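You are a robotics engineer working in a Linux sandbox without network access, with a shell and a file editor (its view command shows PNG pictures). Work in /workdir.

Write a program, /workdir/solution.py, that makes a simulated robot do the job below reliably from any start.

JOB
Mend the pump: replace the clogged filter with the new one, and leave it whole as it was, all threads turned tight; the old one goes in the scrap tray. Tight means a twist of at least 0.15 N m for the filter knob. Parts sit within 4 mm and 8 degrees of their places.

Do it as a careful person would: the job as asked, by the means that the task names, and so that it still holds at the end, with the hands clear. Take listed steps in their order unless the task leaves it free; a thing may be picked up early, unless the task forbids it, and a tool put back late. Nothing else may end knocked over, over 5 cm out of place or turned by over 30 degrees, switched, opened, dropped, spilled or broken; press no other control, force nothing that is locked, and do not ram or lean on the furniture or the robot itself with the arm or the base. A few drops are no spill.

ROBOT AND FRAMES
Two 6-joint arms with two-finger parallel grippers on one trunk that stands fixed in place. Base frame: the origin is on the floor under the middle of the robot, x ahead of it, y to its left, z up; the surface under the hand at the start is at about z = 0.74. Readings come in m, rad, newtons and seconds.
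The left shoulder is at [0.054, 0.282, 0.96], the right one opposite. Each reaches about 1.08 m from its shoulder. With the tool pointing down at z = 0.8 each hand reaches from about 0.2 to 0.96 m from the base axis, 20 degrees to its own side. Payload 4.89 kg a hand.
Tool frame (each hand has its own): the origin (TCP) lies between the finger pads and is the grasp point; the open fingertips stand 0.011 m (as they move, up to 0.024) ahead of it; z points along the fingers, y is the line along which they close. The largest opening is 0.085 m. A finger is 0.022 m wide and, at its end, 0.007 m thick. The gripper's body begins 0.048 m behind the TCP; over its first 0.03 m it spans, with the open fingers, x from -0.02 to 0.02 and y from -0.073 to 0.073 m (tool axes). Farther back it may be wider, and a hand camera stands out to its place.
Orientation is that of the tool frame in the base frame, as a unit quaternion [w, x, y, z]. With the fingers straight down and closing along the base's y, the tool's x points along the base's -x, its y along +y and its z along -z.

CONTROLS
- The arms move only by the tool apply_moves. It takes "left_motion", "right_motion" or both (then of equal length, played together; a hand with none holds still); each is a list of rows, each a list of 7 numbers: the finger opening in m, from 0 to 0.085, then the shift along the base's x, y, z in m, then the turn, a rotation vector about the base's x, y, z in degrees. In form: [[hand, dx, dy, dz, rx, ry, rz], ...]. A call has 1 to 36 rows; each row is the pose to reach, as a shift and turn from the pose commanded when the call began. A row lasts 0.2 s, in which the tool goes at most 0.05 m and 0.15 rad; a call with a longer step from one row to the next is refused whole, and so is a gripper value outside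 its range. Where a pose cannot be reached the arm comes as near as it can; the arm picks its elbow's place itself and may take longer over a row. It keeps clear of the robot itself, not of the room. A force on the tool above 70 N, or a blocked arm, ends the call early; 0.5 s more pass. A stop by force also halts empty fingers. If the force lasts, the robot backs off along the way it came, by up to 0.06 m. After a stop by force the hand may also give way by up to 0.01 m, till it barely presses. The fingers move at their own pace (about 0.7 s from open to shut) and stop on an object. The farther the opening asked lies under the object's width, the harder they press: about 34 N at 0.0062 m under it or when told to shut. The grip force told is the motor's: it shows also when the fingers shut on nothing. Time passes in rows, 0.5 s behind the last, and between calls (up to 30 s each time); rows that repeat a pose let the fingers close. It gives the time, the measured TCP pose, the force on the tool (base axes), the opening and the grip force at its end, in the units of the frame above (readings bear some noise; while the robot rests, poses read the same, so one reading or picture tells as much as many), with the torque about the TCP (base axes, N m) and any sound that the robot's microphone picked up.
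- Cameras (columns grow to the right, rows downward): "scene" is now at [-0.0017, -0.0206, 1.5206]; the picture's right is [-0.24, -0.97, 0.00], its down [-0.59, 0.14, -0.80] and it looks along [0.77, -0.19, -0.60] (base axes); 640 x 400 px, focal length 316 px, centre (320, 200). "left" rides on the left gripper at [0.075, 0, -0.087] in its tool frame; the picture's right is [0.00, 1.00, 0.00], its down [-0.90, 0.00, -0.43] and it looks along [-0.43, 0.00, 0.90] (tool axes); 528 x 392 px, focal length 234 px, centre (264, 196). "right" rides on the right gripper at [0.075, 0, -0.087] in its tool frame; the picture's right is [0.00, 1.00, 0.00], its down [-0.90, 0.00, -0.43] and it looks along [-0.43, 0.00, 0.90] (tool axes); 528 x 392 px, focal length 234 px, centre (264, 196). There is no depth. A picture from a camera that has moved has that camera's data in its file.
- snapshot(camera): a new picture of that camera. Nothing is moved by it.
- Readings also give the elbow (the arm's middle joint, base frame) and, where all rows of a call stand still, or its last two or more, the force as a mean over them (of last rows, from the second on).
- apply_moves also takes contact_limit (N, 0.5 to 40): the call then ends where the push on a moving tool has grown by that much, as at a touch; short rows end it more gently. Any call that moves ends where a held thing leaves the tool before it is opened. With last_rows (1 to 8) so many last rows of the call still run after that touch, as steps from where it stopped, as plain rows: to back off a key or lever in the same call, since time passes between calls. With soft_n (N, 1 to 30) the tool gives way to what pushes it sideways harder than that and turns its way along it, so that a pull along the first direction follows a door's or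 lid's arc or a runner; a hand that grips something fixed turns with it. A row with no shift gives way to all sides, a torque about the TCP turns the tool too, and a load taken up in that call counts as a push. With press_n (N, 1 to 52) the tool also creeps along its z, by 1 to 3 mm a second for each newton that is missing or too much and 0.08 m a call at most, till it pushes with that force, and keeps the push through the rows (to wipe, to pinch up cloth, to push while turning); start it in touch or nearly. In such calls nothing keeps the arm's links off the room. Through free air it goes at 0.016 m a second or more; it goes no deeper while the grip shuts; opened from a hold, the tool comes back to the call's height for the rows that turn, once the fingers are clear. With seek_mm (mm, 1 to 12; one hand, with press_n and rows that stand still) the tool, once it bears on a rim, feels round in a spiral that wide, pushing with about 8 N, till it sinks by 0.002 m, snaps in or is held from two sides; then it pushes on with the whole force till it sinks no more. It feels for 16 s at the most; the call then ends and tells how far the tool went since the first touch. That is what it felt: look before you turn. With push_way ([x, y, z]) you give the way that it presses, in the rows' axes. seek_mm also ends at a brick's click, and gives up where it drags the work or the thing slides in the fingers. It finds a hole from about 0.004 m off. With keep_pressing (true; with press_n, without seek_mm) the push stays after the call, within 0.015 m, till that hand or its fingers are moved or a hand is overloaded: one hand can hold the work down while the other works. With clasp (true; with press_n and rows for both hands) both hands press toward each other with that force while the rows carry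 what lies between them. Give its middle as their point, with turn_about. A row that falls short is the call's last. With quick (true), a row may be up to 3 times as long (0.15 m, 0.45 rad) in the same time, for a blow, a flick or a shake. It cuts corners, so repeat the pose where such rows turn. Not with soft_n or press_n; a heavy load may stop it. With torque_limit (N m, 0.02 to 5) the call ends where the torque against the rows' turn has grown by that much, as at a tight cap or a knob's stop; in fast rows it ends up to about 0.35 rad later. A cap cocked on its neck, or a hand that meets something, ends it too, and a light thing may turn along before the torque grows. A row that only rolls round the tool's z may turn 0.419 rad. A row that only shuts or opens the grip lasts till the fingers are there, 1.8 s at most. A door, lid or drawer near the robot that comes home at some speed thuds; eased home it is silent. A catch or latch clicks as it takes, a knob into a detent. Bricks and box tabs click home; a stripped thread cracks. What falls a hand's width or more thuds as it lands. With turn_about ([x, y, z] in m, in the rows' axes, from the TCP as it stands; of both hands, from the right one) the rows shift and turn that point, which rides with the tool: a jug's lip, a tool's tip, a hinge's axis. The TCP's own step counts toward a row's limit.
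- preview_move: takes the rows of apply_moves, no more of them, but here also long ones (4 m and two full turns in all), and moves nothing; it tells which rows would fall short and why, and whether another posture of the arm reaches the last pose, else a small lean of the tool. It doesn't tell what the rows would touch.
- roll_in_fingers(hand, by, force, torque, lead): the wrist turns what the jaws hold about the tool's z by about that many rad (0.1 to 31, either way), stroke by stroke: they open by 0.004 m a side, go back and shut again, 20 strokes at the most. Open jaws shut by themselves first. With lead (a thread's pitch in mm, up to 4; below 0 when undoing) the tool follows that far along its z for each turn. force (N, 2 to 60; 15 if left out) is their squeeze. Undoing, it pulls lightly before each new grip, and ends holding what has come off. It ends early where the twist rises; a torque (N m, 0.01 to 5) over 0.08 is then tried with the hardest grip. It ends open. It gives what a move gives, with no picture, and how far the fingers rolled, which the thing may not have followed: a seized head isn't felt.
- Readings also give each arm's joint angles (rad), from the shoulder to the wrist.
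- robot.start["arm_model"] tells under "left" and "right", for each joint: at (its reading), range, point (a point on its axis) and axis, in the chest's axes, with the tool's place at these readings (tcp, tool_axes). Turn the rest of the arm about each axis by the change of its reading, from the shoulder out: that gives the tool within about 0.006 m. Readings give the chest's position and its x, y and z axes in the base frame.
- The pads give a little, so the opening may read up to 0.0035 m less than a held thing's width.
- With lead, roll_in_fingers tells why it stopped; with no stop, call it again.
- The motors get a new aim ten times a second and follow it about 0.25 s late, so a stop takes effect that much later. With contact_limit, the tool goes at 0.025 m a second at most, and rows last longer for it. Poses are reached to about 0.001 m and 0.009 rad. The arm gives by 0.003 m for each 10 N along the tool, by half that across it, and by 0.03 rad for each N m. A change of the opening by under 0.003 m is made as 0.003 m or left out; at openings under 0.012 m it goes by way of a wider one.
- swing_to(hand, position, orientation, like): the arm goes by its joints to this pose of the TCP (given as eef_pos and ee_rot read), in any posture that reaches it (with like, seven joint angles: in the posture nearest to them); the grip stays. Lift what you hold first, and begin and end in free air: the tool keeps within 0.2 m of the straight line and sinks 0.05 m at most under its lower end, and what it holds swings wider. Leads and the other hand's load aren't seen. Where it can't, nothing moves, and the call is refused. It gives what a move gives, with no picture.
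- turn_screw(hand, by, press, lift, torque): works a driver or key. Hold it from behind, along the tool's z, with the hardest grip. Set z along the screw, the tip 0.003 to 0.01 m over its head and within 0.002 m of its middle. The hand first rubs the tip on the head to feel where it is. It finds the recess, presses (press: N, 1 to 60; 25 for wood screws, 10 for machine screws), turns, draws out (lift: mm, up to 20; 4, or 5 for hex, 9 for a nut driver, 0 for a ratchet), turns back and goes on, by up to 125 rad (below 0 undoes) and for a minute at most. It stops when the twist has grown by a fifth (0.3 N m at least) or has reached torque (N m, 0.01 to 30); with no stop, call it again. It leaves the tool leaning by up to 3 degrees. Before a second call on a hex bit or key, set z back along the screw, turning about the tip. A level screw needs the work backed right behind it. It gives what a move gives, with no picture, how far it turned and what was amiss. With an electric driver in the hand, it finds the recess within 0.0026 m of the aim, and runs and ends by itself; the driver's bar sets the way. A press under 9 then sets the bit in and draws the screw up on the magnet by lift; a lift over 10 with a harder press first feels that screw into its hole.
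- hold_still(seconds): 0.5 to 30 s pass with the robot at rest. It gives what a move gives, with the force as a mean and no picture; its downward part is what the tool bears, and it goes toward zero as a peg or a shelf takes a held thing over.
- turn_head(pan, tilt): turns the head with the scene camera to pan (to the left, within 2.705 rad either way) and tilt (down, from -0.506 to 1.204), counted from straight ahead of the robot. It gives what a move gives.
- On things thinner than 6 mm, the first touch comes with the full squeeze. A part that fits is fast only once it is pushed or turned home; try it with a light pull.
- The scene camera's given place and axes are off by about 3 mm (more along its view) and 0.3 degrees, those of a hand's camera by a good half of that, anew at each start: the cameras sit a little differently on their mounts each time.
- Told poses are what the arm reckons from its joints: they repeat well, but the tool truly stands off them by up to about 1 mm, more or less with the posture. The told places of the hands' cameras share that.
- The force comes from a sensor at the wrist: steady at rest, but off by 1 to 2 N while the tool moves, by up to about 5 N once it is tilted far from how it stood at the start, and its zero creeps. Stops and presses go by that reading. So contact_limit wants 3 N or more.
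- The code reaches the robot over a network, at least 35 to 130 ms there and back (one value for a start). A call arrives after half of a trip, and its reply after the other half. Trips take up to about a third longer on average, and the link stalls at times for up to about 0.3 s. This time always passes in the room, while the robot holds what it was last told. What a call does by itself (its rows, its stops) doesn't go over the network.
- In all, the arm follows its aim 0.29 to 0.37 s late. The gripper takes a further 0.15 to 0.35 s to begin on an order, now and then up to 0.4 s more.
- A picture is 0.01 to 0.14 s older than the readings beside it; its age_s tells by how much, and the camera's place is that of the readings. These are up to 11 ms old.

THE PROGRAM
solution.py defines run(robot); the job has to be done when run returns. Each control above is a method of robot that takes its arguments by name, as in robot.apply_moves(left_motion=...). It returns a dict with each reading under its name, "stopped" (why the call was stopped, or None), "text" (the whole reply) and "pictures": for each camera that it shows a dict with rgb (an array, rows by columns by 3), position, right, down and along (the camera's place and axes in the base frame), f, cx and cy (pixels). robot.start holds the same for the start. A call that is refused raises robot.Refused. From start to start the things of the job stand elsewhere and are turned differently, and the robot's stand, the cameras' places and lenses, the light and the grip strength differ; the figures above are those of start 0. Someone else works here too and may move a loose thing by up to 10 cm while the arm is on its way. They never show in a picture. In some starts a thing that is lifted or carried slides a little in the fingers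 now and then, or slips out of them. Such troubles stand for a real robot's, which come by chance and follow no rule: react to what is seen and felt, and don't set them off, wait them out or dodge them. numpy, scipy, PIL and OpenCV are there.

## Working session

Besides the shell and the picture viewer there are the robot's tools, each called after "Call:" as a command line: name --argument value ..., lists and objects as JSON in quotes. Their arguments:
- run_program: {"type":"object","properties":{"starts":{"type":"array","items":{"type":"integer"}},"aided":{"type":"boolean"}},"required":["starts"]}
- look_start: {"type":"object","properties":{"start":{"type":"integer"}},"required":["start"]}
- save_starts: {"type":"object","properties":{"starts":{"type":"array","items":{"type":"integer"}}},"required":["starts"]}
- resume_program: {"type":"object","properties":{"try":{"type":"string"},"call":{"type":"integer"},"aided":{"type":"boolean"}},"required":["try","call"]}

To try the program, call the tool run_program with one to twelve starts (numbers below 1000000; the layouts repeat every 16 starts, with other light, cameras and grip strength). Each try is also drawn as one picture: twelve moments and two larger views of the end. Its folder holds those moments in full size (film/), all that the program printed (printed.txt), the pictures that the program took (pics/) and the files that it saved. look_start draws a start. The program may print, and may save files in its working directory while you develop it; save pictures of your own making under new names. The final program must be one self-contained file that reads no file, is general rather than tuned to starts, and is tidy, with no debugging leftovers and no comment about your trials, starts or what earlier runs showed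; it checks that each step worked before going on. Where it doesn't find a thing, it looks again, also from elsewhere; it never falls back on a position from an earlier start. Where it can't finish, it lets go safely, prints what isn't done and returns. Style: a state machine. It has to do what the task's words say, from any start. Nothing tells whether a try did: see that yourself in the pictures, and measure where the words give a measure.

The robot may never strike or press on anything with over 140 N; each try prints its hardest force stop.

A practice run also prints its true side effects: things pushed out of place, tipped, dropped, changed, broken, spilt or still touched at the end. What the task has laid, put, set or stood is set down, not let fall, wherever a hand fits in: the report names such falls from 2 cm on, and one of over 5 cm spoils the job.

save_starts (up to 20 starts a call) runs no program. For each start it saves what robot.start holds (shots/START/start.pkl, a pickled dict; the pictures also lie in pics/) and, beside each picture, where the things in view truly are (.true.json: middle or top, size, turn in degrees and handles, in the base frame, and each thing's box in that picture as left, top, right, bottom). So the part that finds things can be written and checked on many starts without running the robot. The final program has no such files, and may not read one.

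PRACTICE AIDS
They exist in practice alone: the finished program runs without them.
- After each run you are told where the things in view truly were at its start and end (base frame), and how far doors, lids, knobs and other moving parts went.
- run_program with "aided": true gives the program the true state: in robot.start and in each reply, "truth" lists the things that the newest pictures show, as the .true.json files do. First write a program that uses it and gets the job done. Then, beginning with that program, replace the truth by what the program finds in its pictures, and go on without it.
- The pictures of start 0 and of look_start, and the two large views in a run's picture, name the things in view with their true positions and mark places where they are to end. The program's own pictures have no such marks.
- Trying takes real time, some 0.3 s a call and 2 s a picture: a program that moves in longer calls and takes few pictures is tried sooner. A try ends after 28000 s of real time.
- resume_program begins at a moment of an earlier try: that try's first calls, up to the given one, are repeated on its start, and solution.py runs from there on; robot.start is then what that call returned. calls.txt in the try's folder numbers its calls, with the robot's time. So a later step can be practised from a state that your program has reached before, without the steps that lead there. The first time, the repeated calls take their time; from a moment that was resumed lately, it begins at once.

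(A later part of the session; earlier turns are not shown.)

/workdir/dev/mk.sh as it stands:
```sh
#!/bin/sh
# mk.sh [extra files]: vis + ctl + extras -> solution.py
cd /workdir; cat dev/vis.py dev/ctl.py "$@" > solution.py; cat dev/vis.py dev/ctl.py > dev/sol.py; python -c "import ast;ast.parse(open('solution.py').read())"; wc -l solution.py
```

```bash
cd /workdir && sed -n 481,980p dev/ctl.py
```

```text
        heights = np.array([step.position[2] for step in way])
        if hand.load:
            heights[1:-1] = heights.min()
        for i, step in enumerate(way):
            points = step.carry(body) - step.position[2] * UP
            while heights[i] < 1.1 and self.bench.clearance(points + heights[i] * UP) < margin:
                heights[i] += .004
        apart = np.abs(np.subtract.outer(range(len(way)), range(len(way))))
        heights = (heights - .02 * np.maximum(apart - 1, 0)).max(1)
        way = [step.raised(z - step.position[2]) for step, z in zip(way, heights)]
        if hand.load:
            blocked = hand.move(way + [goal], .02, contact_limit=10)
        else:
            blocked = hand.move(way[:-1:2] + [way[-1], goal], BRISK)
        if blocked or np.linalg.norm(hand.position - goal.position) > .02 or np.abs(hand.frame - goal.frame).max() > .06:
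            hand.resync()
            raise Setback('the hand did not get where it was sent')
        if np.linalg.norm(hand.position - goal.position) > .003:
            hand.move([goal])

    def merit(self, hand, part, pose, stances):
        """How well a hand can work at these stances by a loose part; None if it cannot."""
        slack = min(hand.slack(stance.raised(rise)) for stance in stances for rise in (0, .06))
        if slack < .006:
            return None
        body, floor = gripper_body(jaws_for(part, pose).open), underside(part, pose) + .003
        room = min(self.bench.clearance(stance.carry(body), floor, [part]) for stance in stances)
        tried = sum(p is part and h is hand and abs(yaw - stances[0].yaw) < 25 for p, h, yaw in self.misses)
        return None if room < -.004 else 1000 * min(room, .012) + 100 * min(slack, .03) + 2 * (hand is self.main) - 2 * tried

    def plan_grasp(self, part, pose):
        """The best hand and stance to pick a loose part up from above."""
        yaws = bearing(pose.axis) + np.array([0, 180]) if lying(pose) else range(-180, 180, 15)
        plans = []
        for hand, yaw, tilt in product(self.hands, yaws, (0, 12, 24, -12, -24)[:5 if lying(pose) else 3]):
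            stance = hand.unwound(grasp_stance(part, pose, yaw, tilt))
            merit = self.merit(hand, part, pose, [stance])
            if merit is not None:
                if part is OLD:
                    direct = self.tray_stance(hand, self.load_at(part, pose, stance), tilt) is not None
                else:
                    direct = hand is self.main and tilt == 0
                plans.append((merit + 5 * direct - .015 * abs(stance.yaw) - .3 * abs(tilt), hand, stance))
        if not plans:
            self.bench.forget(part)
            raise Setback(f'the {part.name} lies where no hand gets at it')
        return max(plans, key=lambda plan: plan[0])[1:]

    def plan_tip(self, part, pose):
        """The best hand, stance and final tilt to tip a toppled part over where it lies, or None."""
        turns = ((-62, 48),) if part is PLATE else ((35, -55), (-55, 35))
        plans = []
        for hand, tilts in product(self.hands, turns):
            for yaw in [bearing(-np.sign(tilts[0]) * pose.axis)] if lying(pose) else range(-180, 180, 30):
                stance = hand.unwound(tipping_stance(part, pose, yaw, tilts))
                after = hand.stance_for(self.load_at(part, pose, stance), pose.centre, underside(part, pose), yaw, tilts[1])
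                merit = self.merit(hand, part, pose, [stance, stance._replace(tilt=0).raised(.02), after])
                if merit is not None and merit > 12:
                    plans.append((merit - .015 * abs(stance.yaw), hand, stance, tilts[1]))
        return max(plans, key=lambda plan: plan[0])[1:] if plans else None

    @staticmethod
    def load_at(part, pose, stance):
        return Load(part, Pose((pose.centre - stance.position) @ stance.frame, pose.axis @ stance.frame), jaws_for(part, pose))

    def tray_stance(self, hand, load, tilt):
        """The stance in which a hand sets its load into the tray, or None if it cannot reach."""
        stance = hand.stance_for(load, self.bench.tray, TRAY_FLOOR, 0, tilt)
        return stance if min(hand.slack(stance), hand.slack(stance.raised(.06))) > .008 else None

    def free_places(self):
        """Places on the table in front of the board that are clear of the other parts, nearest first."""
        places = [self.bench.pump + [x, y, 0] for x in (-.15, -.24) for y in (0, .09, -.09, .18, -.18)]
        return [place for place in places if all(span(place, pose.centre) > .085 for pose in self.bench.loose.values())]

    # -- handling

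    def examine(self, part):
        """Look at a loose part from close by until it is seen at rest where it was expected."""
        for _ in range(8):
            pose = self.bench.loose[part]
            hand, stance = self.plan_grasp(part, pose)
            self.use(hand)
            self.travel(stance.raised(.045), jaws_for(part, pose).open)
            sightings = self.bench.sightings(hand.look(), part, pose.centre, .16)
            if not sightings or sightings[0][0] < .5:
                self.bench.forget(part)
                raise Setback(f'the {part.name} is not where it was')
            found = sightings[0][1]
            self.bench.note(part, found)
            if np.linalg.norm(found.centre - pose.centre) < .003 and abs(found.axis @ pose.axis) > .99:
                return found
            hand.wait(1.)
        raise Setback(f'the {part.name} does not keep still')

    def close_in(self, part, pose, stance):
        """Bring the open fingers down round a part."""
        self.travel(stance.raised(.045), jaws_for(part, pose).open)
        if self.hand.feel(stance, 6., GENTLE) > .003:
            raise Setback(f'the fingers met something above the {part.name}')

    def clasp(self, part, pose):
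        hand, jaws = self.hand, jaws_for(part, pose)
        hand.shut(jaws)
        if not hand.holds(jaws):
            raise Setback(f'the fingers did not get the {part.name}')
        hand.take_hold(part, pose, jaws)

    def pick_up(self, part, hand, stance):
        """Grip a loose part and lift it a little."""
        pose = self.bench.loose[part]
        self.use(hand)
        self.misses.append((part, hand, stance.yaw))
        try:
            self.close_in(part, pose, stance)
            found, score = fit(hand.look(), part, pose, level_shifts(.002) + [.001 * UP], reach=8.)
            if not pose.vague and (score < .35 or span(found.centre, pose.centre) > .004):
                raise Setback(f'the {part.name} has moved')
            self.clasp(part, pose)
        except Setback:
            self.bench.forget(part)
            raise
        covered = part is PLATE and self.bench.covered()
        del self.bench.loose[part]
        hand.move([hand.aim.raised(.05 if covered else .018)])
        picture = hand.check_load()
        self.misses.pop()
        if covered and hand.cage_hangs(picture):
            hand.load.caged = True
            del self.bench.loose[CAGE]

    def pump_rests(self, picture):
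        """Whether the label or the end plate shows where it would with the pump down in its nest."""
        place = self.bench.pump
        pump, score = pump_by_label(picture, place)
        if score > .55 and span(pump, place) < .0025:
            return True
        picture = picture.without(placed(1.1 * self.hand.load.part.points, self.hand.carried()))
        return fit(picture, PLATE, standing(PLATE, place, PLATE.seat), level_shifts(.0005), reach=3.)[1] > .55

    def lift_off_rod(self):
        """Draw the held part straight up; the pump is light, so see first that it does not come along."""
        hand = self.hand
        hand.move([hand.aim.raised(.012)])
        if not self.pump_rests(hand.check_load()):
            hand.feel(hand.aim.raised(-.016), 5.)
            raise Setback(f'the pump came up with the {self.release()[0].part.name}')
        for _ in range(3):
            rise = ROD_TIP + hand.load.margin - hand.lowest()
            if rise < .002:
                return
            hand.move([hand.aim.raised(rise)])
            hand.check_load()

    def release(self):
        """Open the fingers; gives what they held and where it was."""
        hand = self.hand
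        load, pose, hand.load = hand.load, hand.carried(), None
        hand.grip(load.jaws.open)
        return load, pose

    def set_down(self, place, yaw, tilt):
        """Lower the load onto a place until it bears, let go and draw back."""
        hand, level = self.hand, self.bench.level(place)
        self.travel(hand.stance_for(hand.load, place, level, yaw, tilt).raised(hand.load.margin + .002))
        if hand.load.caged:
            hand.load.caged = hand.cage_hangs(hand.look())
        goal = hand.stance_for(hand.load, place, level, yaw, tilt)
        for _ in range(2):
            left = hand.feel(goal.raised(-.006), 3.5)
            if left < .01:
                break
        if left > .006 + hand.load.margin:
            raise Setback(f'something is in the way of the {hand.load.part.name}')
        load, pose = self.release()
        axis = unit(pose.axis * FLAT) if lying(pose) else np.sign(pose.axis[2]) * UP
        z = level + CAGE.height * load.caged + (load.part.radius if lying(pose) else load.part.height / 2)
        self.bench.note(load.part, Pose(pose.centre * FLAT + z * UP, axis))
        hand.move([hand.aim.raised(.045)], .02)

    def slide_down(self, level):
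        """Lower the load along the rod, trying a little to each side where it snags; gives whether it got down."""
        hand = self.hand
        middle = hand.aim.position * FLAT
        for offset in [None, *circle(.0009, 0, 4), *circle(.0017, 0, 8)]:
            if offset is not None:
                above = hand.aim.raised(.002)
                hand.move([above, above._replace(position=middle + offset + above.position * UP)], CREEP)
            hand.feel(hand.aim.raised(level - .003 - hand.lowest()), 3.)
            if hand.lowest() < level + .002:
                return True
        return False

    def overview(self, place):
        """A picture of the surroundings of a place from well above it."""
        hand = max(self.hands, key=lambda h: 0.1 * (h is self.main) - abs(place[1] - h.shoulder[1]) / 3)
        stance = Stance(place * FLAT + [-.06, 0, 1.03])
        while hand.slack(stance) < .01 and stance.position[0] > .4:
            stance = stance.shifted(-.02 * EX)
        self.use(hand)
        self.travel(stance, WIDE)
        return hand.look()

    def scene(self):
        return Picture(self.robot.snapshot(camera='scene')['pictures']['scene'])

    def vantage_points(self):
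        """Pictures in which to look for a part, from the pump outward."""
        for y, x in product((0., .35, -.35), (0., -.2)):
            place = self.bench.pump + [x, y, 0]
            yield self.overview(place), place

    def locate_pump(self, picture):
        pump, score = pump_by_label(picture, self.bench.pump)
        if score > .5:
            self.bench.pump = pump
        return score > .5

    # -- states

    def find_pump(self):
        for hand in self.hands:
            hand.move([hand.rest], BRISK)
        for pan in (None, 0., .35, -.35):
            if pan is not None:
                self.robot.turn_head(pan=pan, tilt=.75)
            picture = self.scene()
            pump, likeness = find_pump(picture, .75 * EX, .5)
            tray = find_tray(picture, pump, .45)
            if likeness > .4 and tray is not None:
                self.bench = Bench(pump, tray)
                self.main = max(self.hands, key=lambda h: h.slack(Stance(pump + .93 * UP)))
                return State.CALIBRATE
        raise GiveUp('the pump and the scrap tray were not found')

    def calibrate(self):
        """Turn the camera round the pump to learn the pump's axis and how the camera sits on the hand."""
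        bench, hand = self.bench, self.main
        pump, likeness = find_pump(self.overview(bench.pump), bench.pump, .12)
        if likeness < .35:
            raise Setback('the pump is not where it seemed to be')
        bench.pump, views = pump, []
        for yaw, z in ((0, .98), (80, .935), (-80, .935), (0, .92)):
            self.travel(Stance(pump + z * UP, yaw), WIDE)
            picture = hand.look().without(placed(KNOB.points * [1.25, 1.25, 1], standing(KNOB, pump, KNOB.seat)))
            views.append((picture, hand.frame @ DOWN))
        pump, mount, score = calibrate(views, pump)
        if score < .5:
            raise Setback('the end plate was not made out')
        bench.pump, hand.mount, self.calibrated = pump, hand.mount + mount, True
        return State.INSPECT

    def inspect(self):
        """See what is on the pump and choose the next step."""
        bench = self.bench
        self.use(self.main)
        for offset in ([0, 0, .93], [-.02, 0, .95], [-.04, 0, .93]):
            self.travel(Stance(bench.pump + offset), WIDE)
            picture = self.main.look()
            if self.locate_pump(picture):
                break
        else:
            raise Setback('the pump was not made out')
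        tray = find_tray(picture, bench.tray, .15)
        bench.tray = bench.tray if tray is None else tray
        bench.stack = bench.read_stack(picture)
        for part in bench.stack:
            bench.loose.pop(part, None)
        for part in [OLD] + MENDED:
            if part not in bench.stack and part not in bench.loose:
                self.part = part
                return State.SEARCH
        if OLD in bench.loose and not bench.in_tray(bench.loose[OLD].centre, .04):
            return State.SCRAP
        if bench.stack != MENDED[:len(bench.stack)]:
            return State.UNSCREW if bench.stack[-1] is KNOB else State.TAKE_OFF
        if bench.stack != MENDED:
            return State.FETCH
        return State.FINISH if self.tight else State.TIGHTEN

    def search(self):
        """Look round for a missing part until it is seen clearly; failing that, take the likeliest sighting."""
        bench, part = self.bench, self.part
        for _ in range(2):
            sightings = [(.45, None)]
            for picture, place in self.vantage_points():
                sightings += bench.sightings(picture, part, place, .32)
                if bench.before and span(place, bench.pump) < .01:
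                    sightings += [(.7 if part is KNOB else .6, pose) for pose in bench.newcomers(picture, part)]
                score, pose = max(sightings, key=lambda sighting: sighting[0])
                if score > .65:
                    break
            if pose:
                bench.note(part, pose)
                return State.RESCUE if pose.vague else State.INSPECT
            bench.doubts.clear()
        raise GiveUp(f'the {part.name} was not found')

    def unscrew(self):
        hand, pose = self.main, standing(KNOB, self.bench.pump, KNOB.seat)
        self.bench.before = self.bench.before or self.bench.masked(self.overview(self.bench.pump), KNOB)
        self.close_in(KNOB, pose, grasp_stance(KNOB, pose, 0, 0))
        self.tight, start = False, hand.position
        for force in (20, 20, 30, 40):
            stopped = hand.call('roll_in_fingers', hand=hand.side, by=-31, force=force, lead=-1.)
            hand.resync()
            hand.opening = float(hand.read('gripper_width'))
            if stopped and 'come off' in stopped:
                break
        if not (stopped and 'come off' in stopped and hand.holds(KNOB.jaws)):
            raise Setback('the knob did not come off its thread')
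        hand.opening = KNOB.jaws.shut
        hand.take_hold(KNOB, Pose(pose.centre + (hand.position[2] - start[2] - .001) * UP, UP), KNOB.jaws)
        self.bench.stack.pop()
        self.lift_off_rod()
        return State.PARK

    def take_off(self):
        part = self.bench.stack[-1]
        pose = standing(part, self.bench.pump, part.seat)
        self.close_in(part, pose, grasp_stance(part, pose, 0, 0))
        self.clasp(part, pose)
        self.bench.stack.pop()
        self.hand.load.caged = part is PLATE and CAGE in self.bench.stack
        self.lift_off_rod()
        return State.SCRAP if part is OLD else State.PARK

    def park(self):
        """Stand the load on a free place where the hand that needs it next can take it."""
        hand, tilt = self.hand, round(self.hand.aim.tilt)
        takers = self.hands if hand.load.part is OLD else [self.main]
        for place, yaw in product(self.free_places(), (0, 90, -90, 150, -150)):
            stance = hand.stance_for(hand.load, place, TABLE, yaw, tilt)
            if hand.slack(stance.raised(.06)) > .02 and all(h.slack(Stance(place + .86 * UP)) > .02 for h in takers):
                self.set_down(place, yaw, tilt)
                return State.INSPECT
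        raise GiveUp(f'there is no room for the {hand.load.part.name}')

    def scrap(self):
        if self.hand.load is None:
            self.pick_up(OLD, *self.plan_grasp(OLD, self.examine(OLD)))
        hand, tilt = self.hand, round(self.hand.aim.tilt)
        if self.tray_stance(hand, hand.load, tilt) is None:
            return State.PARK
        self.set_down(self.bench.tray, 0, tilt)
        return State.INSPECT

    def fetch(self):
        """Pick up the next part of the pump; it is fitted only from an upright, unslid grip of the main hand."""
        wanted = MENDED[len(self.bench.stack)]
        part = self.part = PLATE if wanted is CAGE and self.bench.covered() else wanted
        pose = self.examine(part)
        if part is not wanted and not self.bench.covered() or part is CAGE and self.bench.covered():
            return State.FETCH
        if pose.axis[2] < .9:
            return State.STAND_UP
        hand, stance = self.plan_grasp(part, pose)
        self.pick_up(part, hand, stance)
        ready = hand is self.main and stance.tilt == 0 and not hand.load.slid and (part is wanted or hand.load.caged)
        return State.FIT if ready else State.PARK

    def stand_up(self):
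        """Tip a toppled part a quarter turn toward upright, or first move it to where there is room for that."""
        part = self.part
        pose = self.bench.loose[part]
        plan = self.plan_tip(part, pose)
        if plan:
            hand, stance, tilt = plan
            self.pick_up(part, hand, stance)
            self.set_down(pose.centre, stance.yaw, tilt)
            return State.FETCH
        hand, stance = self.plan_grasp(part, pose)
        self.pick_up(part, hand, stance)
        for place, yaw in product(self.free_places()[::-1], (0, 45, -45, 90, -90, 135, -135)):
            goal = hand.stance_for(hand.load, place, TABLE, yaw, stance.tilt)
            there = Pose(goal.carry(hand.load.pose.centre), goal.frame @ hand.load.pose.axis)
            if hand.slack(goal.raised(.06)) > .02 and self.plan_tip(part, there):
                self.set_down(place, yaw, stance.tilt)
                return State.FETCH
        return State.PARK

    def rescue(self):
        """Pick a part off the board however it lies, to put it on the table where it can be made out."""
        self.pick_up(self.part, *self.plan_grasp(self.part, self.bench.loose[self.part]))
        self.hand.load.slid = True
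        return State.PARK

    def fit(self):
        """Bring the load over the rod, line it up by the picture and lower it home."""
        hand, bench, load = self.hand, self.bench, self.hand.load
        self.travel(hand.stance_for(load, bench.pump, ROD_TIP + .012, 0, 0))
        picture = hand.check_load()
        if load.slid or not self.locate_pump(picture) or load.caged and not hand.cage_hangs(picture):
            return State.PARK
        for gap in (.006, .002):
            miss = (bench.pump - hand.carried().centre) * FLAT
            hand.feel(hand.aim.shifted(miss + (ROD_TIP + gap - hand.lowest()) * UP))
        if load.part is KNOB:
            hand.feel(hand.aim.raised(-.008))
            hand.load = None
            bench.stack.append(KNOB)
            return State.TIGHTEN
        if load.part is NEW and self.slide_down(ROD_TIP - .015):
            hand.check_load()
        if load.slid or not self.slide_down(CAGE.seat if load.caged else load.part.seat):
            self.lift_off_rod()
            return State.PARK
        bench.stack += [CAGE] * load.caged + [load.part]
        self.release()
        hand.move([Stance(hand.aim.position * FLAT + .92 * UP)], .02)
        return State.INSPECT

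    def tighten(self):
        """Run the knob down its thread, then turn it by hand until the wrist feels the twist."""
        hand, pose = self.main, standing(KNOB, self.bench.pump, KNOB.seat)
        if hand.position[2] > .91:
            self.close_in(KNOB, pose, grasp_stance(KNOB, pose, 0, 0).raised(.002))
        for _ in range(3):
            stopped = hand.call('roll_in_fingers', hand=hand.side, by=31, force=20, lead=1., torque=.2)
            hand.resync()
            hand.opening = float(hand.read('gripper_width'))
            if stopped:
                break
        hand.grip(KNOB.jaws.open + .005)
        hand.move([hand.aim.raised(.03)])
        self.close_in(KNOB, pose, grasp_stance(KNOB, pose, 0, 0))
        hand.grip(KNOB.jaws.shut)
        hand.wait(1.)
        zero, twist = -hand.read('ft_torque')[2], 0.
        while twist < self.TWIST and hand.aim.yaw > -100:
            hand.play([hand.aim._replace(yaw=hand.aim.yaw - 3)] * 2)
            twist = hand.read('ft_torque')[2] + zero
        self.tight = twist >= self.TWIST and hand.holds(KNOB.jaws)
        hand.grip(KNOB.jaws.open)
        hand.move([hand.aim.raised(.035)])
        return State.INSPECT if self.tight else State.UNSCREW

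    def recover(self):
        """After a setback: stand a load down, or open and rise, and let things come to rest."""
        hand = self.hand
        if not self.calibrated:
            return State.FIND_PUMP
        if hand.load:
            hand.load.slid = True
            hand.move([hand.aim.raised(.02)])
            return State.PARK
        hand.grip(min(WIDE, max(hand.opening, float(hand.read('gripper_width')) + .02)))
        hand.move([hand.aim.raised(.06)], .02)
        hand.wait(2.)
        return State.INSPECT

    def finish(self):
        """See that the clogged filter lies in the tray, and take the hands away."""
        bench = self.bench
        picture = self.overview((bench.pump + bench.tray) / 2)
        tray = find_tray(picture, bench.tray, .2)
        bench.tray = bench.tray if tray is None else tray
        sightings = bench.sightings(picture, OLD, bench.tray, .08)
        if not any(score > .5 and bench.in_tray(pose.centre, .04) for score, pose in sightings):
            del bench.loose[OLD]
            return State.INSPECT
        self.travel(self.hand.rest)
        return State.DONE

    # -- giving up

    def let_go(self):
        """Set down what is still held and lift the hand away."""
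        hand = self.hand
        if hand is None:
            return
        if hand.load:
            hand.load = None
            hand.feel(hand.aim.raised(TABLE + .02 - hand.position[2]), pace=GENTLE)
        hand.grip(min(WIDE, float(hand.read('gripper_width')) + .02))
        hand.move([hand.aim._replace(position=hand.aim.position * FLAT + .96 * UP), hand.rest], .02)

    def undone(self):
        stack, loose = (self.bench.stack, self.bench.loose) if self.bench else ([], {})
        steps = [f'fitting the {part.name}' for i, part in enumerate(MENDED) if stack[:i + 1] != MENDED[:i + 1]]
        if OLD not in loose or not self.bench.in_tray(loose[OLD].centre):
            steps.insert(0, 'scrapping the clogged filter')
        return steps + ['tightening the knob'] * (not self.tight)


def run(robot):
    job = Job(robot)
    try:
        job.run()
        print('The pump is mended and the clogged filter is in the scrap tray.')
    except GiveUp as reason:
        print(f'Giving up: {reason}. Not done: {", ".join(job.undone()) or "the last check"}.')
        with suppress(robot.Refused):
            job.let_go()
```

```bash
cd /workdir && cat dev/log.py dev/brief.sh dev/sub.py; ls runs | tail -30
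```

```text
# ======== development logging only
import pickle, time, traceback
_N = {'knob': 'filter knob', 'plate': 'filter end plate', 'cage': 'filter cage', 'old': 'clogged filter', 'new': 'new filter', 'tray': 'scrap tray', 'pump': 'bath water pump'}
_G = dict(truth={}, n=0, state='start', calls=0, job=None, t=0, last=None)
_KEY = {KNOB: 'knob', PLATE: 'plate', CAGE: 'cage', OLD: 'old', NEW: 'new'}
np.set_printoptions(precision=4, suppress=True, linewidth=200)
class Spy:
    def __init__(s, robot):
        s._r, s.start, s.Refused = robot, robot.start, robot.Refused; s._note(robot.start); _G['last'] = robot.start
        if 'arm_model' in robot.start: pickle.dump({k: v for k, v in robot.start.items() if k != 'pictures'}, open('000_start.pkl', 'wb'))
    def _note(s, r):
        for t in r.get('truth') or []: _G['truth'][t['name']] = t
    def __getattr__(s, name):
        f = getattr(s._r, name)
        def call(**kw):
            r = f(**kw); s._note(r); _G['calls'] += 1
            if name == 'snapshot':
                _G['n'] += 1; job = _G['job']; cam = kw['camera']; h = job and job.hand
                extra = dict(mount={x.side: x.mount for x in job.hands}, pump=job.bench and job.bench.pump, tray=job.bench and job.bench.tray,
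                             stack=job.bench and [_KEY[p] for p in job.bench.stack], loose=job.bench and {_KEY[p]: tuple(q) for p, q in job.bench.loose.items()},
                             load=h and h.load and (_KEY[h.load.part], tuple(h.load.pose), h.load.marks, h.load.caged)) if job else {}
                pickle.dump(dict(pic=r['pictures'][cam], truth=dict(_G['truth']), side=cam, call=_G['calls'], read={k: v for k, v in _G['last'].items() if k not in ('pictures', 'truth', 'arm_model')}, **extra),
                            open('%03d_%s%s.pkl' % (_G['n'], _G['state'], '_scene' * (cam == 'scene')), 'wb'))
            elif 't' in r:
                _G['t'] = r['t']; _G['last'] = r
                heard = [l for l in r['text'].split('\n') if 'heard' in l]
                if (r['stopped'] or heard) and not _G.get('quiet'):
                    side = kw.get('hand') or ('left' if 'left_motion' in kw else 'right')
                    print('   #%d t%.0f' % (_G['calls'], r['t']), name[:5], [k for k in kw if k in ('press_n', 'seek_mm')] or '', str(r['stopped']).split('): ')[-1][:48], *heard, r[side + '_eef_pos'], r[side + '_force'])
            return r
        return call
def _true(n):
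    t = _G['truth'].get(_N[n]); return t and (np.array(t['centre']), t['tilt'])
def _wrap(cls, name, before=None, after=None):
    f = getattr(cls, name)
    def g(self, *a, **k):
        if before: before(self, *a)
        r = f(self, *a, **k)
        if after: after(self, r, *a)
        return r
    setattr(cls, name, g)
def _enter(name):
    def before(job):
        _G['state'] = name; _G['job'] = job
        if name != 'inspect': print('%s #%d t%.0f p%d' % (name.upper(), _G['calls'], _G['t'], _G['n']), (job.hand.load.part.name if job.hand and job.hand.load else job.part.name if name in ('search', 'stand_up', 'rescue') else ''))
    return before
for _s in State:
    if _s is not State.DONE: _wrap(Job, _s.name.lower(), _enter(_s.name.lower()))
def _err(n, c): t = _true(n); return '' if not t else 'err %s tilt %s' % (np.round((c - t[0]) * 1e3, 1), t[1])
_wrap(Job, 'inspect', after=lambda j, r: print('inspect p%d' % _G['n'], [_KEY[p] for p in j.bench.stack], j.bench.pump[:2], _err('pump', j.bench.pump + [.014, 0, .812])))
_wrap(Job, 'calibrate', after=lambda j, r: print('   main', j.main.side, 'mount', j.main.mount * 1e3))
_wrap(Bench, 'sightings', after=lambda b, r, pic, part, *a: print('   sight p%d' % _G['n'], _KEY[part], *(['%.2f' % r[0][0], r[0][1].centre.round(3), r[0][1].axis.round(2), _err(_KEY[part], r[0][1].centre), 'next %.2f' % max([s for s, q in r if q.axis @ r[0][1].axis < .9 or span(q.centre, r[0][1].centre) > .01] + [0])] if r else [])))
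_wrap(Hand, 'take_hold', after=lambda h, r, part, *a: print('   hold', _KEY[part], h.side, 'yaw %.0f tilt %.0f' % h.aim[1:], h.read('gripper_width'), h.read('grip_force'), h.load.pose.centre * 1e3, _err(_KEY[part], h.carried().centre)))
def _checked(h, pic):
    marks, clear = h.track(pic); d = np.linalg.norm(marks - h.load.marks, axis=1).max()
    print('   load p%d shift %.1f' % (_G['n'], d), 'SLID' * h.load.slid, '' if clear else 'unclear', _err(_KEY[h.load.part], h.carried().centre))
_wrap(Hand, 'check_load', after=_checked)
_wrap(Hand, 'cage_hangs', after=lambda h, r, pic: print('   cage hangs', r))
_wrap(Job, 'slide_down', before=lambda j, seat: print('   miss', j.hand.load.part.name, ((j.hand.carried().centre - j.bench.pump)[:2] * 1e3).round(1)), after=lambda j, r, seat: print('   seated', r, '%.1f' % ((j.hand.lowest() - seat) * 1e3)))
_wrap(Job, 'tighten', after=lambda j, r: print('   tight', j.tight, 'yaw %.0f' % j.hand.aim.yaw))
_wrap(Job, 'pump_rests', after=lambda j, r, pic: r or print('   PUMP UP p%d' % _G['n']))
_wrap(Bench, 'newcomers', after=lambda b, r, pic, part: r and print('   hidden p%d' % _G['n'], r[0].centre.round(3), _err(_KEY[part], r[0].centre)))
_run = run
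def main(robot): _run(robot)
def run(robot):
    t = time.process_time()
    import contextlib
    with open('log.txt', 'w', buffering=1) as f, contextlib.redirect_stdout(f):
        try: main(Spy(robot))
        except Exception: print(traceback.format_exc())
        print('END t%.0f cpu %.0f' % (_G['t'], time.process_time() - t))
    text = open('log.txt').read(); print(text.count('Setback'), 'setbacks', text.count('DROP'), 'drops;', text.split('\n')[-3][:60])
#!/bin/sh
# brief.sh run : the log without the routine lines
grep -vE "^inspect|^   (load|miss|seated True|cage hangs|main|tight)|^RECOVER|^(FIND|CALIB|UNSCREW|TAKE_OFF|TIGHTEN|FINISH)|^ *$" runs/$1/log.txt | sed -E 's/ +/ /g; s/\[ /[/g; s/ \]/]/g; s/ next .*//; s/Setback: the/!!/; s/ #[0-9]+ t[0-9]+ p[0-9]+//' | cut -c1-130
class F:
    def __init__(s,f): s.f='/workdir/dev/'+f+'.py'; s.s=open(s.f).read()
    def sub(s,a,b):
        assert s.s.count(a)==1,(s.s.count(a),a); s.s=s.s.replace(a,b); return s
    def cut(s,a,b,new):
        i=s.s.index(a); j=s.s.index(b,i); s.s=s.s[:i]+new+s.s[j:]; return s
    def save(s): open(s.f,'w').write(s.s)
019_start20
019_start22
019_start23
019_start24
019_start26
019_start27
019_start28
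019_start29
019_start31
020_start20
020_start22
020_start23
020_start24
020_start27
020_start28
020_start31
021_start32
021_start33
021_start34
021_start35
021_start36
021_start37
022_start34
022_start35
022_start37
022_start38
022_start39
022_start40
022_start41
022_start42
```

```bash
cd /workdir && dev/mk.sh dev/log.py dev/drill.py dev/d1.py 2>/dev/null; tail -30 solution.py | head -12; grep -n "DROPS =" solution.py
```

```text
1470 solution.py
    with open('log.txt', 'w', buffering=1) as f, contextlib.redirect_stdout(f):
        try: main(Spy(robot))
        except Exception: print(traceback.format_exc())
        print('END t%.0f cpu %.0f' % (_G['t'], time.process_time() - t))
    text = open('log.txt').read(); print(text.count('Setback'), 'setbacks', text.count('DROP'), 'drops;', text.split('\n')[-3][:60])


# ======== drill: let parts go on the way, to practise the recovery
_G['quiet'] = True
_move = Hand.move
def _drill_move(self, way, pace=GENTLE, **options):
    job = _G['job']
1469:DROPS = [('knob', 'park'), ('knob', 'fit'), ('knob', 'park'), ('knob', 'fit'), ('plate', 'park'), ('new', 'fit'), ('plate', 'fit')]
```

Call:
run_program --starts '[35,37,43,44]' --aided true

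```text
start 35: the program ran to its end; ended at 841 s after 362 calls; force stops 0; side effects: none; picture: runs/023_start35/film.png
truly, at the start (base frame, m): new filter middle [0.896, 0.093, 0.771], turned 16.0 degrees; filter cage middle [0.831, -0.03, 0.833], turned -90.0 degrees; filter end plate middle [0.831, -0.03, 0.859], turned -90.0 degrees; filter knob middle [0.831, -0.03, 0.875], turned -90.0 degrees; clogged filter middle [0.831, -0.03, 0.831], turned -90.0 degrees; pump scrap top [0.851, -0.215, 0.758], turned -90.0 degrees; bath water pump middle [0.845, -0.03, 0.812], turned -90.0 degrees
truly, at the end (base frame, m): new filter middle [0.831, -0.03, 0.831], turned 22.0 degrees; filter cage middle [0.831, -0.03, 0.833], turned -89.0 degrees; filter end plate middle [0.831, -0.03, 0.859], turned -47.0 degrees; filter knob middle [0.604, -0.109, 0.749], turned -7.0 degrees; clogged filter middle [0.854, -0.215, 0.775], turned -89.0 degrees; pump scrap top [0.851, -0.215, 0.758], turned -90.0 degrees
11 setbacks 3 drops; Giving up: too many setbacks. Not done: fitting the knob, ti

start 37: the program ran to its end; ended at 788 s after 328 calls; force stops 1, the hardest at 70 N; side effects: none; picture: runs/023_start37/film.png
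truly, at the start (base frame, m): new filter middle [0.805, -0.094, 0.771], turned 103.0 degrees; filter cage middle [0.731, -0.03, 0.833], turned -90.0 degrees; filter end plate middle [0.731, -0.03, 0.859], turned -90.0 degrees; filter knob middle [0.731, -0.03, 0.875], turned -90.0 degrees; clogged filter middle [0.731, -0.03, 0.831], turned -90.0 degrees; pump scrap top [0.751, -0.215, 0.758], turned -90.0 degrees; scrap tray middle [0.751, -0.215, 0.765], turned -90.0 degrees; small yellow t-shirt middle [0.849, -0.451, 0.772], its own corners (two of the hem, then the upper outer ends) [[0.77, -0.456, 0.741], [0.842, -0.447, 0.741], [0.898, -0.549, 0.741], [0.794, -0.374, 0.741]], the middle of its top edge [0.933, -0.473, 0.745], 20% lying open; bath water pump middle [0.745, -0.03, 0.812], turned -90.0 degrees
truly, at the end (base frame, m): new filter middle [0.732, -0.03, 0.831], turned -166.0 degrees; filter cage middle [0.73, -0.029, 0.833], turned -87.0 degrees; filter end plate middle [0.613, 0.031, 0.754], turned -30.0 degrees; filter knob middle [0.581, -0.03, 0.749], turned -90.0 degrees; clogged filter middle [0.754, -0.215, 0.775], turned -90.0 degrees; pump scrap top [0.751, -0.215, 0.758], turned -90.0 degrees
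11 setbacks 1 drops; Giving up: too many setbacks. Not done: fitting the end plat

start 43: the program ran to its end; ended at 312 s after 99 calls; force stops 0; side effects: pump plate on the floor; picture: runs/023_start43/film.png
truly, at the start (base frame, m): new filter middle [0.852, 0.291, 0.771], turned -99.0 degrees; filter cage middle [0.781, 0.12, 0.833], turned -90.0 degrees; filter end plate middle [0.781, 0.12, 0.859], turned -90.0 degrees; filter knob middle [0.781, 0.12, 0.875], turned -90.0 degrees; clogged filter middle [0.781, 0.12, 0.831], turned -90.0 degrees; pump scrap top [0.801, -0.065, 0.758], turned -90.0 degrees; bath water pump middle [0.795, 0.12, 0.812], turned -90.0 degrees
truly, at the end (base frame, m): new filter middle [0.852, 0.291, 0.771], turned -99.0 degrees; filter cage middle [0.78, 0.121, 0.833], turned -89.0 degrees; filter end plate middle [0.34, -0.154, 0.007], turned -179.0 degrees; filter knob middle [0.632, 0.119, 0.749], turned -7.0 degrees; clogged filter middle [0.781, 0.119, 0.831], turned -89.0 degrees; pump scrap top [0.801, -0.065, 0.758], turned -90.0 degrees
2 setbacks 2 drops; Giving up: the end plate was not found. Not done: scrapping

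start 44: the program ran to its end; ended at 912 s after 332 calls; force stops 0; side effects: none; picture: runs/023_start44/film.png
truly, at the start (base frame, m): new filter middle [0.858, 0.143, 0.771], turned -100.0 degrees; filter cage middle [0.781, 0.02, 0.833], turned -90.0 degrees; filter end plate middle [0.781, 0.02, 0.859], turned -90.0 degrees; filter knob middle [0.781, 0.02, 0.875], turned -90.0 degrees; clogged filter middle [0.781, 0.02, 0.831], turned -90.0 degrees; pump scrap top [0.801, -0.165, 0.758], turned -90.0 degrees; scrap tray middle [0.801, -0.165, 0.765], turned -90.0 degrees; small yellow t-shirt middle [0.899, -0.401, 0.772], its own corners (two of the hem, then the upper outer ends) [[0.82, -0.406, 0.741], [0.892, -0.397, 0.741], [0.948, -0.499, 0.741], [0.844, -0.324, 0.741]], the middle of its top edge [0.983, -0.423, 0.745], 20% lying open; bath water pump middle [0.795, 0.02, 0.812], turned -90.0 degrees; slate service board middle [0.781, 0.02, 0.759], turned -90.0 degrees
truly, at the end (base frame, m): new filter middle [0.78, 0.02, 0.831], turned -13.0 degrees; filter cage middle [0.781, 0.02, 0.833], turned -91.0 degrees; filter end plate middle [0.781, 0.02, 0.859], turned -75.0 degrees; filter knob middle [0.781, 0.02, 0.875], turned 177.0 degrees; clogged filter middle [0.802, -0.169, 0.775], turned -87.0 degrees; pump scrap top [0.801, -0.165, 0.758], turned -90.0 degrees
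4 setbacks 2 drops; The pump is mended and the clogged filter is in the scrap tr
```

```bash
cd /workdir && for s in 35 37; do echo == $s; dev/brief.sh 023_start$s; done
```

```text
== 35
drill [('knob', 'fit'), ('plate', 'fit'), ('knob', 'fit')]
SEARCH new filter
 sight p8 new 0.98 [0.896 0.094 0.771] [0. 0. 1.] err [0.1 1.1 0.] tilt 0
 hold knob right yaw 169 tilt 0 0.0301 36.9 [-0.5252 -0.1558 -17.5908] err [-0.2 0.8 0.5] tilt 0
PARK knob
 hold plate right yaw 0 tilt 0 0.0259 35.3 [-0.9602 0.3279 -21.2914] err [-0.8 0.3 0.] tilt 0
PARK end plate
 hold cage right yaw 0 tilt 0 0.0469 21.5 [-0.8781 0.0806 -18.8961] err [-0.8 1.1 0.] tilt 0
PARK cage
 hold old right yaw 0 tilt 0 0.0276 23.1 [-0.2823 -0.206 -19.8] err [-0.5 0.1 0.] tilt 0
SCRAP clogged filter
FETCH 
 sight p27 new 1.07 [0.895 0.094 0.771] [0. 0. 1.] err [-1.5 1.1 0.] tilt 0
 hold new left yaw 0 tilt 0 0.0318 2.2 [0.185 0.9444 -18.2] err [-1.5 1. 0.] tilt 0
PARK new filter
FETCH 
 sight p32 new 0.98 [0.664 0.222 0.757] [0. 0. 1.] err [0.1 1. 0.] tilt 0
 sight p33 new 1.07 [0.664 0.222 0.757] [0. 0. 1.] err [0.2 0.9 0.] tilt 0
 hold new right yaw 0 tilt 0 0.0318 1.7 [-0.6572 0.0468 -18.3987] err [-0.2 0.2 -0.] tilt 0
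FIT new filter
FETCH 
 sight p40 cage 1.05 [0.681 -0.119 0.759] [0. 0. 1.] err [-0.3 1.1 0.] tilt 0
 hold cage right yaw 0 tilt 0 0.0469 21.6 [-0.537 -0.1744 -18.2] err [-0.6 0.2 0.] tilt 0
FIT cage
FETCH 
 sight p46 plate 1.08 [0.681 0.06 0.747] [0. 0. 1.] err [-0.8 0.5 0.] tilt 0
 hold plate right yaw 0 tilt 0 0.0259 36.4 [-0.4726 0.1598 -22.0991] err [-0.9 0.4 0.] tilt 0
FIT end plate
 DROP ('plate', 'fit') [-0.06 0.036 0.89]
!! end plate slipped out of the fingers
SEARCH end plate
 sight p51 plate 0.47 [0.778 0.008 0.761] [0. 0. -1.] err [4.6 1.3 -13.] tilt 35
 hidden p51 [0.769 0.01 0.761] err [-4.2 2.8 -13.] tilt 35
 sight p52 plate 0.62 [0.774 0.008 0.761] [0. 0. -1.] err [0.7 0.5 -13.] tilt 35
 sight p53 plate 0.26 [0.775 -0.001 0.761] [0. 0. 1.] err [2.1 -7.6 -13.] tilt 35
 sight p54 plate 0.44 [0.78 0.002 0.761] [0. 0. 1.] err [6.8 -5.4 -13.] tilt 35
 sight p55 plate 0.38 [0.863 -0.206 0.765] [0. 0. -1.] err [90.1 -212.9 -9.] tilt 35
 sight p56 plate 0.25 [0.753 -0.161 0.761] [0. 0. 1.] err [-20.4 -167.9 -13.] tilt 35
FETCH 
 sight p58 plate 0.53 [0.78 0.006 0.761] [0. 0. 1.] err [7. -0.6 -13.] tilt 35
 sight p59 plate 0.61 [0.779 0.005 0.761] [0. 0. 1.] err [6.3 -2.2 -13.] tilt 35
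!! end plate has moved
SEARCH end plate
 sight p62 plate 0.33 [0.775 0.005 0.761] [0. 0. -1.] err [4.2 0.3 -13.] tilt 34
 hidden p62 [0.76 0.009 0.761] err [-11.3 4.5 -13.] tilt 34
 sight p63 plate 0.48 [0.772 0.005 0.761] [0. 0. -1.] err [1.3 0.4 -13.] tilt 34
 sight p64 plate 0.18 [0.892 -0.017 0.761] [0. 0. -1.] err [121.5 -22. -13.] tilt 34
 sight p65 plate 0.34 [0.779 -0. 0.761] [0. 0. 1.] err [7.9 -5. -13.] tilt 34
 sight p66 plate 0.24 [0.855 -0.213 0.765] [0. 0. 1.] err [84.4 -218.4 -9.] tilt 34
 sight p67 plate 0.23 [0.751 -0.162 0.761] [0. 0. 1.] err [-19.9 -167.4 -13.] tilt 34
RESCUE end plate
 hold plate right yaw -45 tilt 12 0.0381 37.0 [-1.9727 0. -23.0912] err [-5.4 13.4 -10.] tilt 27
PARK end plate
FETCH 
 sight p72 plate 1.07 [0.695 0.057 0.747] [0. 0. 1.] err [-1. 0.7 0.] tilt 0
 sight p73 plate 1.08 [0.695 0.057 0.747] [0. 0. 1.] err [-0.9 0.9 0.] tilt 0
 hold plate right yaw 15 tilt 0 0.0259 35.9 [-0.2708 -0.128 -21.7993] err [-0.9 -0.1 -0.] tilt 0
FIT end plate
FETCH 
 sight p79 knob 0.97 [0.681 -0.029 0.749] [0. 0. 1.] err [-0.6 0.9 0.] tilt 0
 hold knob right yaw 0 tilt 0 0.0301 32.4 [0.3912 0.2183 -16.7994] err [-0.2 0.6 0.] tilt 0
FIT knob
 DROP ('knob', 'fit') [-0.047 -0. 0.907]
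!! knob slipped out of the fingers
SEARCH knob
 sight p84 knob 0.39 [0.816 -0.259 0.774] [-0.23 -0.97 0.] err [59.9 -228.8 10.5] tilt 180
 hidden p84 [0.749 -0.026 0.763] err [-7.4 4.4 0.] tilt 180
RESCUE knob
 hold knob right yaw 0 tilt 12 0.0301 36.6 [-1.1458 0. -19.3761] err [-7.4 0.1 0.] tilt 180
PARK knob
FETCH 
 sight p89 knob 0.89 [0.688 -0.029 0.749] [0. 0. -1.] err [-0.1 0.2 0.] tilt 180
 sight p90 knob 0.98 [0.688 -0.029 0.749] [0. 0. -1.] err [0. 0. 0.] tilt 180
STAND_UP knob
 hold knob right yaw 90 tilt 35 0.0301 31.4 [-4.955 -0.15 -19.382] err [-0.7 -1.9 -0.] tilt 180
FETCH 
!! hand did not get where it was sent
!! hand did not get where it was sent
!! hand did not get where it was sent
!! hand did not get where it was sent
!! hand did not get where it was sent
!! hand did not get where it was sent
!! hand did not get where it was sent
FETCH 
 sight p95 knob 0.77 [0.693 -0.027 0.756] [0.02 -1. 0.] err [-0.2 0.3 0.5] tilt 85
 sight p96 knob 0.77 [0.693 -0.027 0.756] [0.02 -1. 0.] err [-0. -0.1 0.5] tilt 85
STAND_UP knob
 hold knob right yaw -89 tilt 0 0.0297 30.7 [-0.855 0.374 -15.3937] err [0.1 0.8 0.5] tilt 85
FETCH 
 sight p100 knob 0.83 [0.592 -0.21 0.756] [1. -0. 0.] err [0.3 0.4 0.5] tilt 85
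STAND_UP knob
 hold knob right yaw -0 tilt -55 0.0297 30.0 [-3.7991 -0.0193 -21.1316] err [0.4 0.6 0.5] tilt 85
FETCH 
 sight p104 knob 0.98 [0.593 -0.209 0.749] [0. 0. 1.] err [-0.1 0.5 0.] tilt 0
 hold knob right yaw 0 tilt 0 0.0297 36.8 [0.3318 0.2035 -16.6004] err [0.4 0.8 -0.] tilt 0
FIT knob
 DROP ('knob', 'fit') [-0.033 -0.024 0.908]
!! knob slipped out of the fingers
Giving up: too many setbacks. Not done: fitting the knob, tightening the knob.
END t840 cpu 23
== 37
drill [('plate', 'fit'), ('plate', 'park'), ('knob', 'fit')]
SEARCH new filter
 sight p8 new 0.90 [0.803 -0.094 0.771] [0. 0. 1.] err [-1.8 0.3 0.] tilt 0
 hold knob right yaw 170 tilt 0 0.0301 39.3 [-0.0478 -0.1441 -17.6027] err [0.1 0. 0.7] tilt 1
PARK knob
 hold plate right yaw 0 tilt 0 0.026 38.0 [1.1258 -0.0018 -21.5987] err [-1.3 0.7 0.] tilt 0
PARK end plate
 DROP ('plate', 'park') [-0.03 0.018 0.946]
!! end plate slipped out of the fingers
SEARCH end plate
 sight p18 plate 0.59 [0.63 0.042 0.747] [0. 0. 1.] err [2.4 2.3 -11.] tilt 27
 hidden p18 [0.63 0.037 0.761] err [2.2 -2.7 3.] tilt 27
 sight p19 plate 0.68 [0.628 0.04 0.747] [0. 0. -1.] err [-0.4 -0.1 -11.] tilt 27
 hold cage right yaw 0 tilt 0 0.0468 26.1 [0.757 0.2814 -18.2038] err [-0.5 0.5 -0.] tilt 0
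PARK cage
 hold old right yaw 0 tilt 0 0.0276 23.9 [1.0175 0.1057 -19.4014] err [-0.1 0.3 0.] tilt 0
SCRAP clogged filter
FETCH 
 sight p29 new 1.08 [0.805 -0.094 0.771] [0. 0. 1.] err [-0.2 0.2 0.] tilt 0
 hold new right yaw -90 tilt 0 0.0325 3.0 [-0.649 0.0106 -18.3993] err [0.1 0.8 0.] tilt 0
FIT new filter
FETCH 
 sight p36 cage 1.04 [0.58 -0.12 0.759] [0. 0. 1.] err [-1. 0.3 0.] tilt 0
 hold cage right yaw 0 tilt 0 0.0468 22.1 [-0.0768 -0.1926 -17.8002] err [-1. -0. 0.] tilt 0
FIT cage
FETCH 
 sight p42 plate 0.70 [0.629 0.04 0.747] [0. 0. -1.] err [0.9 -0. -11.] tilt 27
STAND_UP end plate
!! end plate has moved
SEARCH end plate
 sight p45 plate 0.47 [0.63 0.04 0.747] [0. 0. -1.] err [1.7 0.4 -11.] tilt 27
 hidden p45 [0.633 0.02 0.761] err [5.3 -19.6 3.] tilt 27
 sight p46 plate 0.54 [0.628 0.04 0.747] [0. 0. -1.] err [-0.1 -0. -11.] tilt 27
 sight p47 plate 0.22 [0.628 0.029 0.747] [0. 0. 1.] err [0. -10.7 -11.] tilt 27
 sight p48 plate 0.32 [0.629 0.038 0.747] [0. 0. -1.] err [1. -2.4 -11.] tilt 27
 sight p49 plate 0.25 [0.756 -0.213 0.765] [0. 0. 1.] err [128.1 -253.1 7.] tilt 27
 sight p50 plate 0.19 [0.65 -0.172 0.761] [0. 0. 1.] err [22.1 -212. 3.] tilt 27
RESCUE end plate
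!! fingers did not get the end plate
SEARCH end plate
 sight p53 plate 0.30 [0.632 0.036 0.747] [0. 0. -1.] err [2.6 0.7 -11.] tilt 29
 hidden p53 [0.649 0.033 0.761] err [19.6 -1.5 3.] tilt 29
 sight p54 plate 0.37 [0.629 0.035 0.747] [0. 0. -1.] err [0.1 0.3 -11.] tilt 29
 sight p55 plate 0.16 [0.792 -0.018 0.761] [0. 0. -1.] err [162.9 -53.5 3.] tilt 29
 sight p56 plate 0.20 [0.65 0.114 0.761] [0. 0. 1.] err [21.5 79.3 3.] tilt 29
 sight p57 plate 0.26 [0.756 -0.213 0.765] [0. 0. 1.] err [126.8 -248.4 7.] tilt 29
 sight p58 plate 0.17 [0.643 -0.179 0.761] [0. 0. -1.] err [14.1 -214.5 3.] tilt 29
RESCUE end plate
!! fingers did not get the end plate
SEARCH end plate
 sight p61 plate 0.47 [0.627 0.043 0.747] [0. 0. 1.] err [2. 2.8 -10.] tilt 25
 hidden p61 [0.63 0.06 0.761] err [5.3 20.3 4.] tilt 25
 sight p62 plate 0.56 [0.627 0.041 0.747] [0. 0. -1.] err [2.2 1.2 -10.] tilt 25
 sight p63 plate 0.17 [0.792 -0.019 0.761] [0. 0. -1.] err [166.7 -59.1 4.] tilt 25
 sight p64 plate 0.32 [0.625 0.04 0.747] [0. 0. -1.] err [-0.1 0.4 -10.] tilt 25
 sight p65 plate 0.20 [0.756 -0.214 0.765] [0. 0. 1.] err [131.1 -253.7 8.] tilt 25
 sight p66 plate 0.18 [0.826 -0.285 0.747] [0. 0. -1.] err [200.9 -325.2 -10.] tilt 25
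RESCUE end plate
!! fingers did not get the end plate
SEARCH end plate
 sight p69 plate 0.30 [0.629 0.045 0.747] [0. 0. 1.] err [2.7 2.9 -10.] tilt 26
 hidden p69 [0.649 0.054 0.761] err [23.3 11.6 4.] tilt 26
 sight p70 plate 0.41 [0.625 0.042 0.747] [0. 0. -1.] err [-0.7 0. -10.] tilt 26
 sight p71 plate 0.16 [0.791 -0.017 0.761] [0. 0. -1.] err [165.4 -59. 4.] tilt 26
 sight p72 plate 0.35 [0.628 0.04 0.747] [0. 0. -1.] err [1.6 -1.7 -10.] tilt 26
 sight p73 plate 0.21 [0.753 -0.219 0.765] [0. 0. -1.] err [126.9 -260.6 8.] tilt 26
 sight p74 plate 0.18 [0.832 -0.285 0.747] [0. 0. 1.] err [206.3 -326.6 -10.] tilt 26
RESCUE end plate
!! fingers did not get the end plate
SEARCH end plate
 sight p77 plate 0.30 [0.629 0.045 0.747] [0. 0. 1.] err [2.9 2.7 -10.] tilt 26
 hidden p77 [0.633 0.02 0.761] err [7.1 -21.7 4.] tilt 26
 sight p78 plate 0.39 [0.625 0.042 0.747] [0. 0. -1.] err [-0.6 0.1 -10.] tilt 26
 sight p79 plate 0.17 [0.792 -0.02 0.761] [0. 0. -1.] err [165.7 -61.9 4.] tilt 26
 sight p80 plate 0.34 [0.627 0.04 0.747] [0. 0. -1.] err [1.5 -1.8 -10.] tilt 26
 sight p81 plate 0.21 [0.756 -0.214 0.765] [0. 0. 1.] err [130. -255.6 8.] tilt 26
 sight p82 plate 0.18 [0.644 -0.178 0.761] [0. 0. -1.] err [17.5 -220.4 4.] tilt 26
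RESCUE end plate
!! fingers did not get the end plate
SEARCH end plate
 sight p85 plate 0.24 [0.771 -0.234 0.765] [0. 0. -1.] err [150.7 -257.5 10.] tilt 21
 hidden p85 [0.63 0. 0.761] err [10.3 -22.8 6.] tilt 21
 sight p86 plate 0.50 [0.618 0.023 0.747] [0. 0. -1.] err [-2.3 -0.3 -8.] tilt 21
 sight p87 plate 0.16 [0.792 -0.019 0.761] [0. 0. -1.] err [172.1 -41.9 6.] tilt 21
 sight p88 plate 0.28 [0.62 0.021 0.747] [0. 0. -1.] err [-0.2 -1.6 -8.] tilt 21
 sight p89 plate 0.26 [0.756 -0.214 0.765] [0. 0. 1.] err [135.9 -236.6 10.] tilt 21
 sight p90 plate 0.18 [0.644 -0.177 0.761] [0. 0. -1.] err [23.8 -199.8 6.] tilt 21
RESCUE end plate
!! fingers did not get the end plate
SEARCH end plate
 sight p93 plate 0.55 [0.614 0.032 0.747] [0. 0. 1.] err [0.6 1.3 -7.] tilt 17
 sight p94 plate 0.87 [0.611 0.03 0.747] [0. 0. -1.] err [-1.7 -0.7 -7.] tilt 17
FETCH 
 sight p96 plate 0.31 [0.61 0.031 0.747] [0. 0. 1.] err [-2.8 -0.2 -7.] tilt 17
!! end plate is not where it was
SEARCH end plate
 sight p98 plate 0.37 [0.614 0.032 0.747] [0. 0. 1.] err [1. 1.2 -7.] tilt 17
 sight p99 plate 0.71 [0.611 0.031 0.747] [0. 0. -1.] err [-1.8 -0.5 -7.] tilt 17
FETCH 
 sight p101 plate 0.15 [0.61 0.03 0.747] [0. 0. 1.] err [-2.7 -0.6 -7.] tilt 17
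!! end plate is not where it was
SEARCH end plate
 sight p103 plate 0.22 [0.614 0.032 0.747] [0. 0. 1.] err [1. 1.1 -7.] tilt 17
 sight p104 plate 0.56 [0.611 0.03 0.747] [0. 0. -1.] err [-1.6 -0.8 -7.] tilt 17
 sight p105 plate 0.27 [0.612 0.022 0.747] [0. 0. 1.] err [-0.7 -9.5 -7.] tilt 17
 sight p106 plate 0.19 [0.645 0.12 0.761] [0. 0. -1.] err [31.5 89.1 7.] tilt 17
 sight p107 plate 0.22 [0.752 -0.217 0.765] [0. 0. -1.] err [139.3 -248.4 11.] tilt 17
 sight p108 plate 0.17 [0.831 -0.284 0.747] [0. 0. 1.] err [218.3 -315.4 -7.] tilt 17
FETCH 
 sight p110 plate -0.04 [0.61 0.03 0.747] [0. 0. 1.] err [-2.6 -0.5 -7.] tilt 17
!! end plate is not where it was
Giving up: too many setbacks. Not done: fitting the end plate, fitting the knob, tightening the knob.
END t788 cpu 31
```

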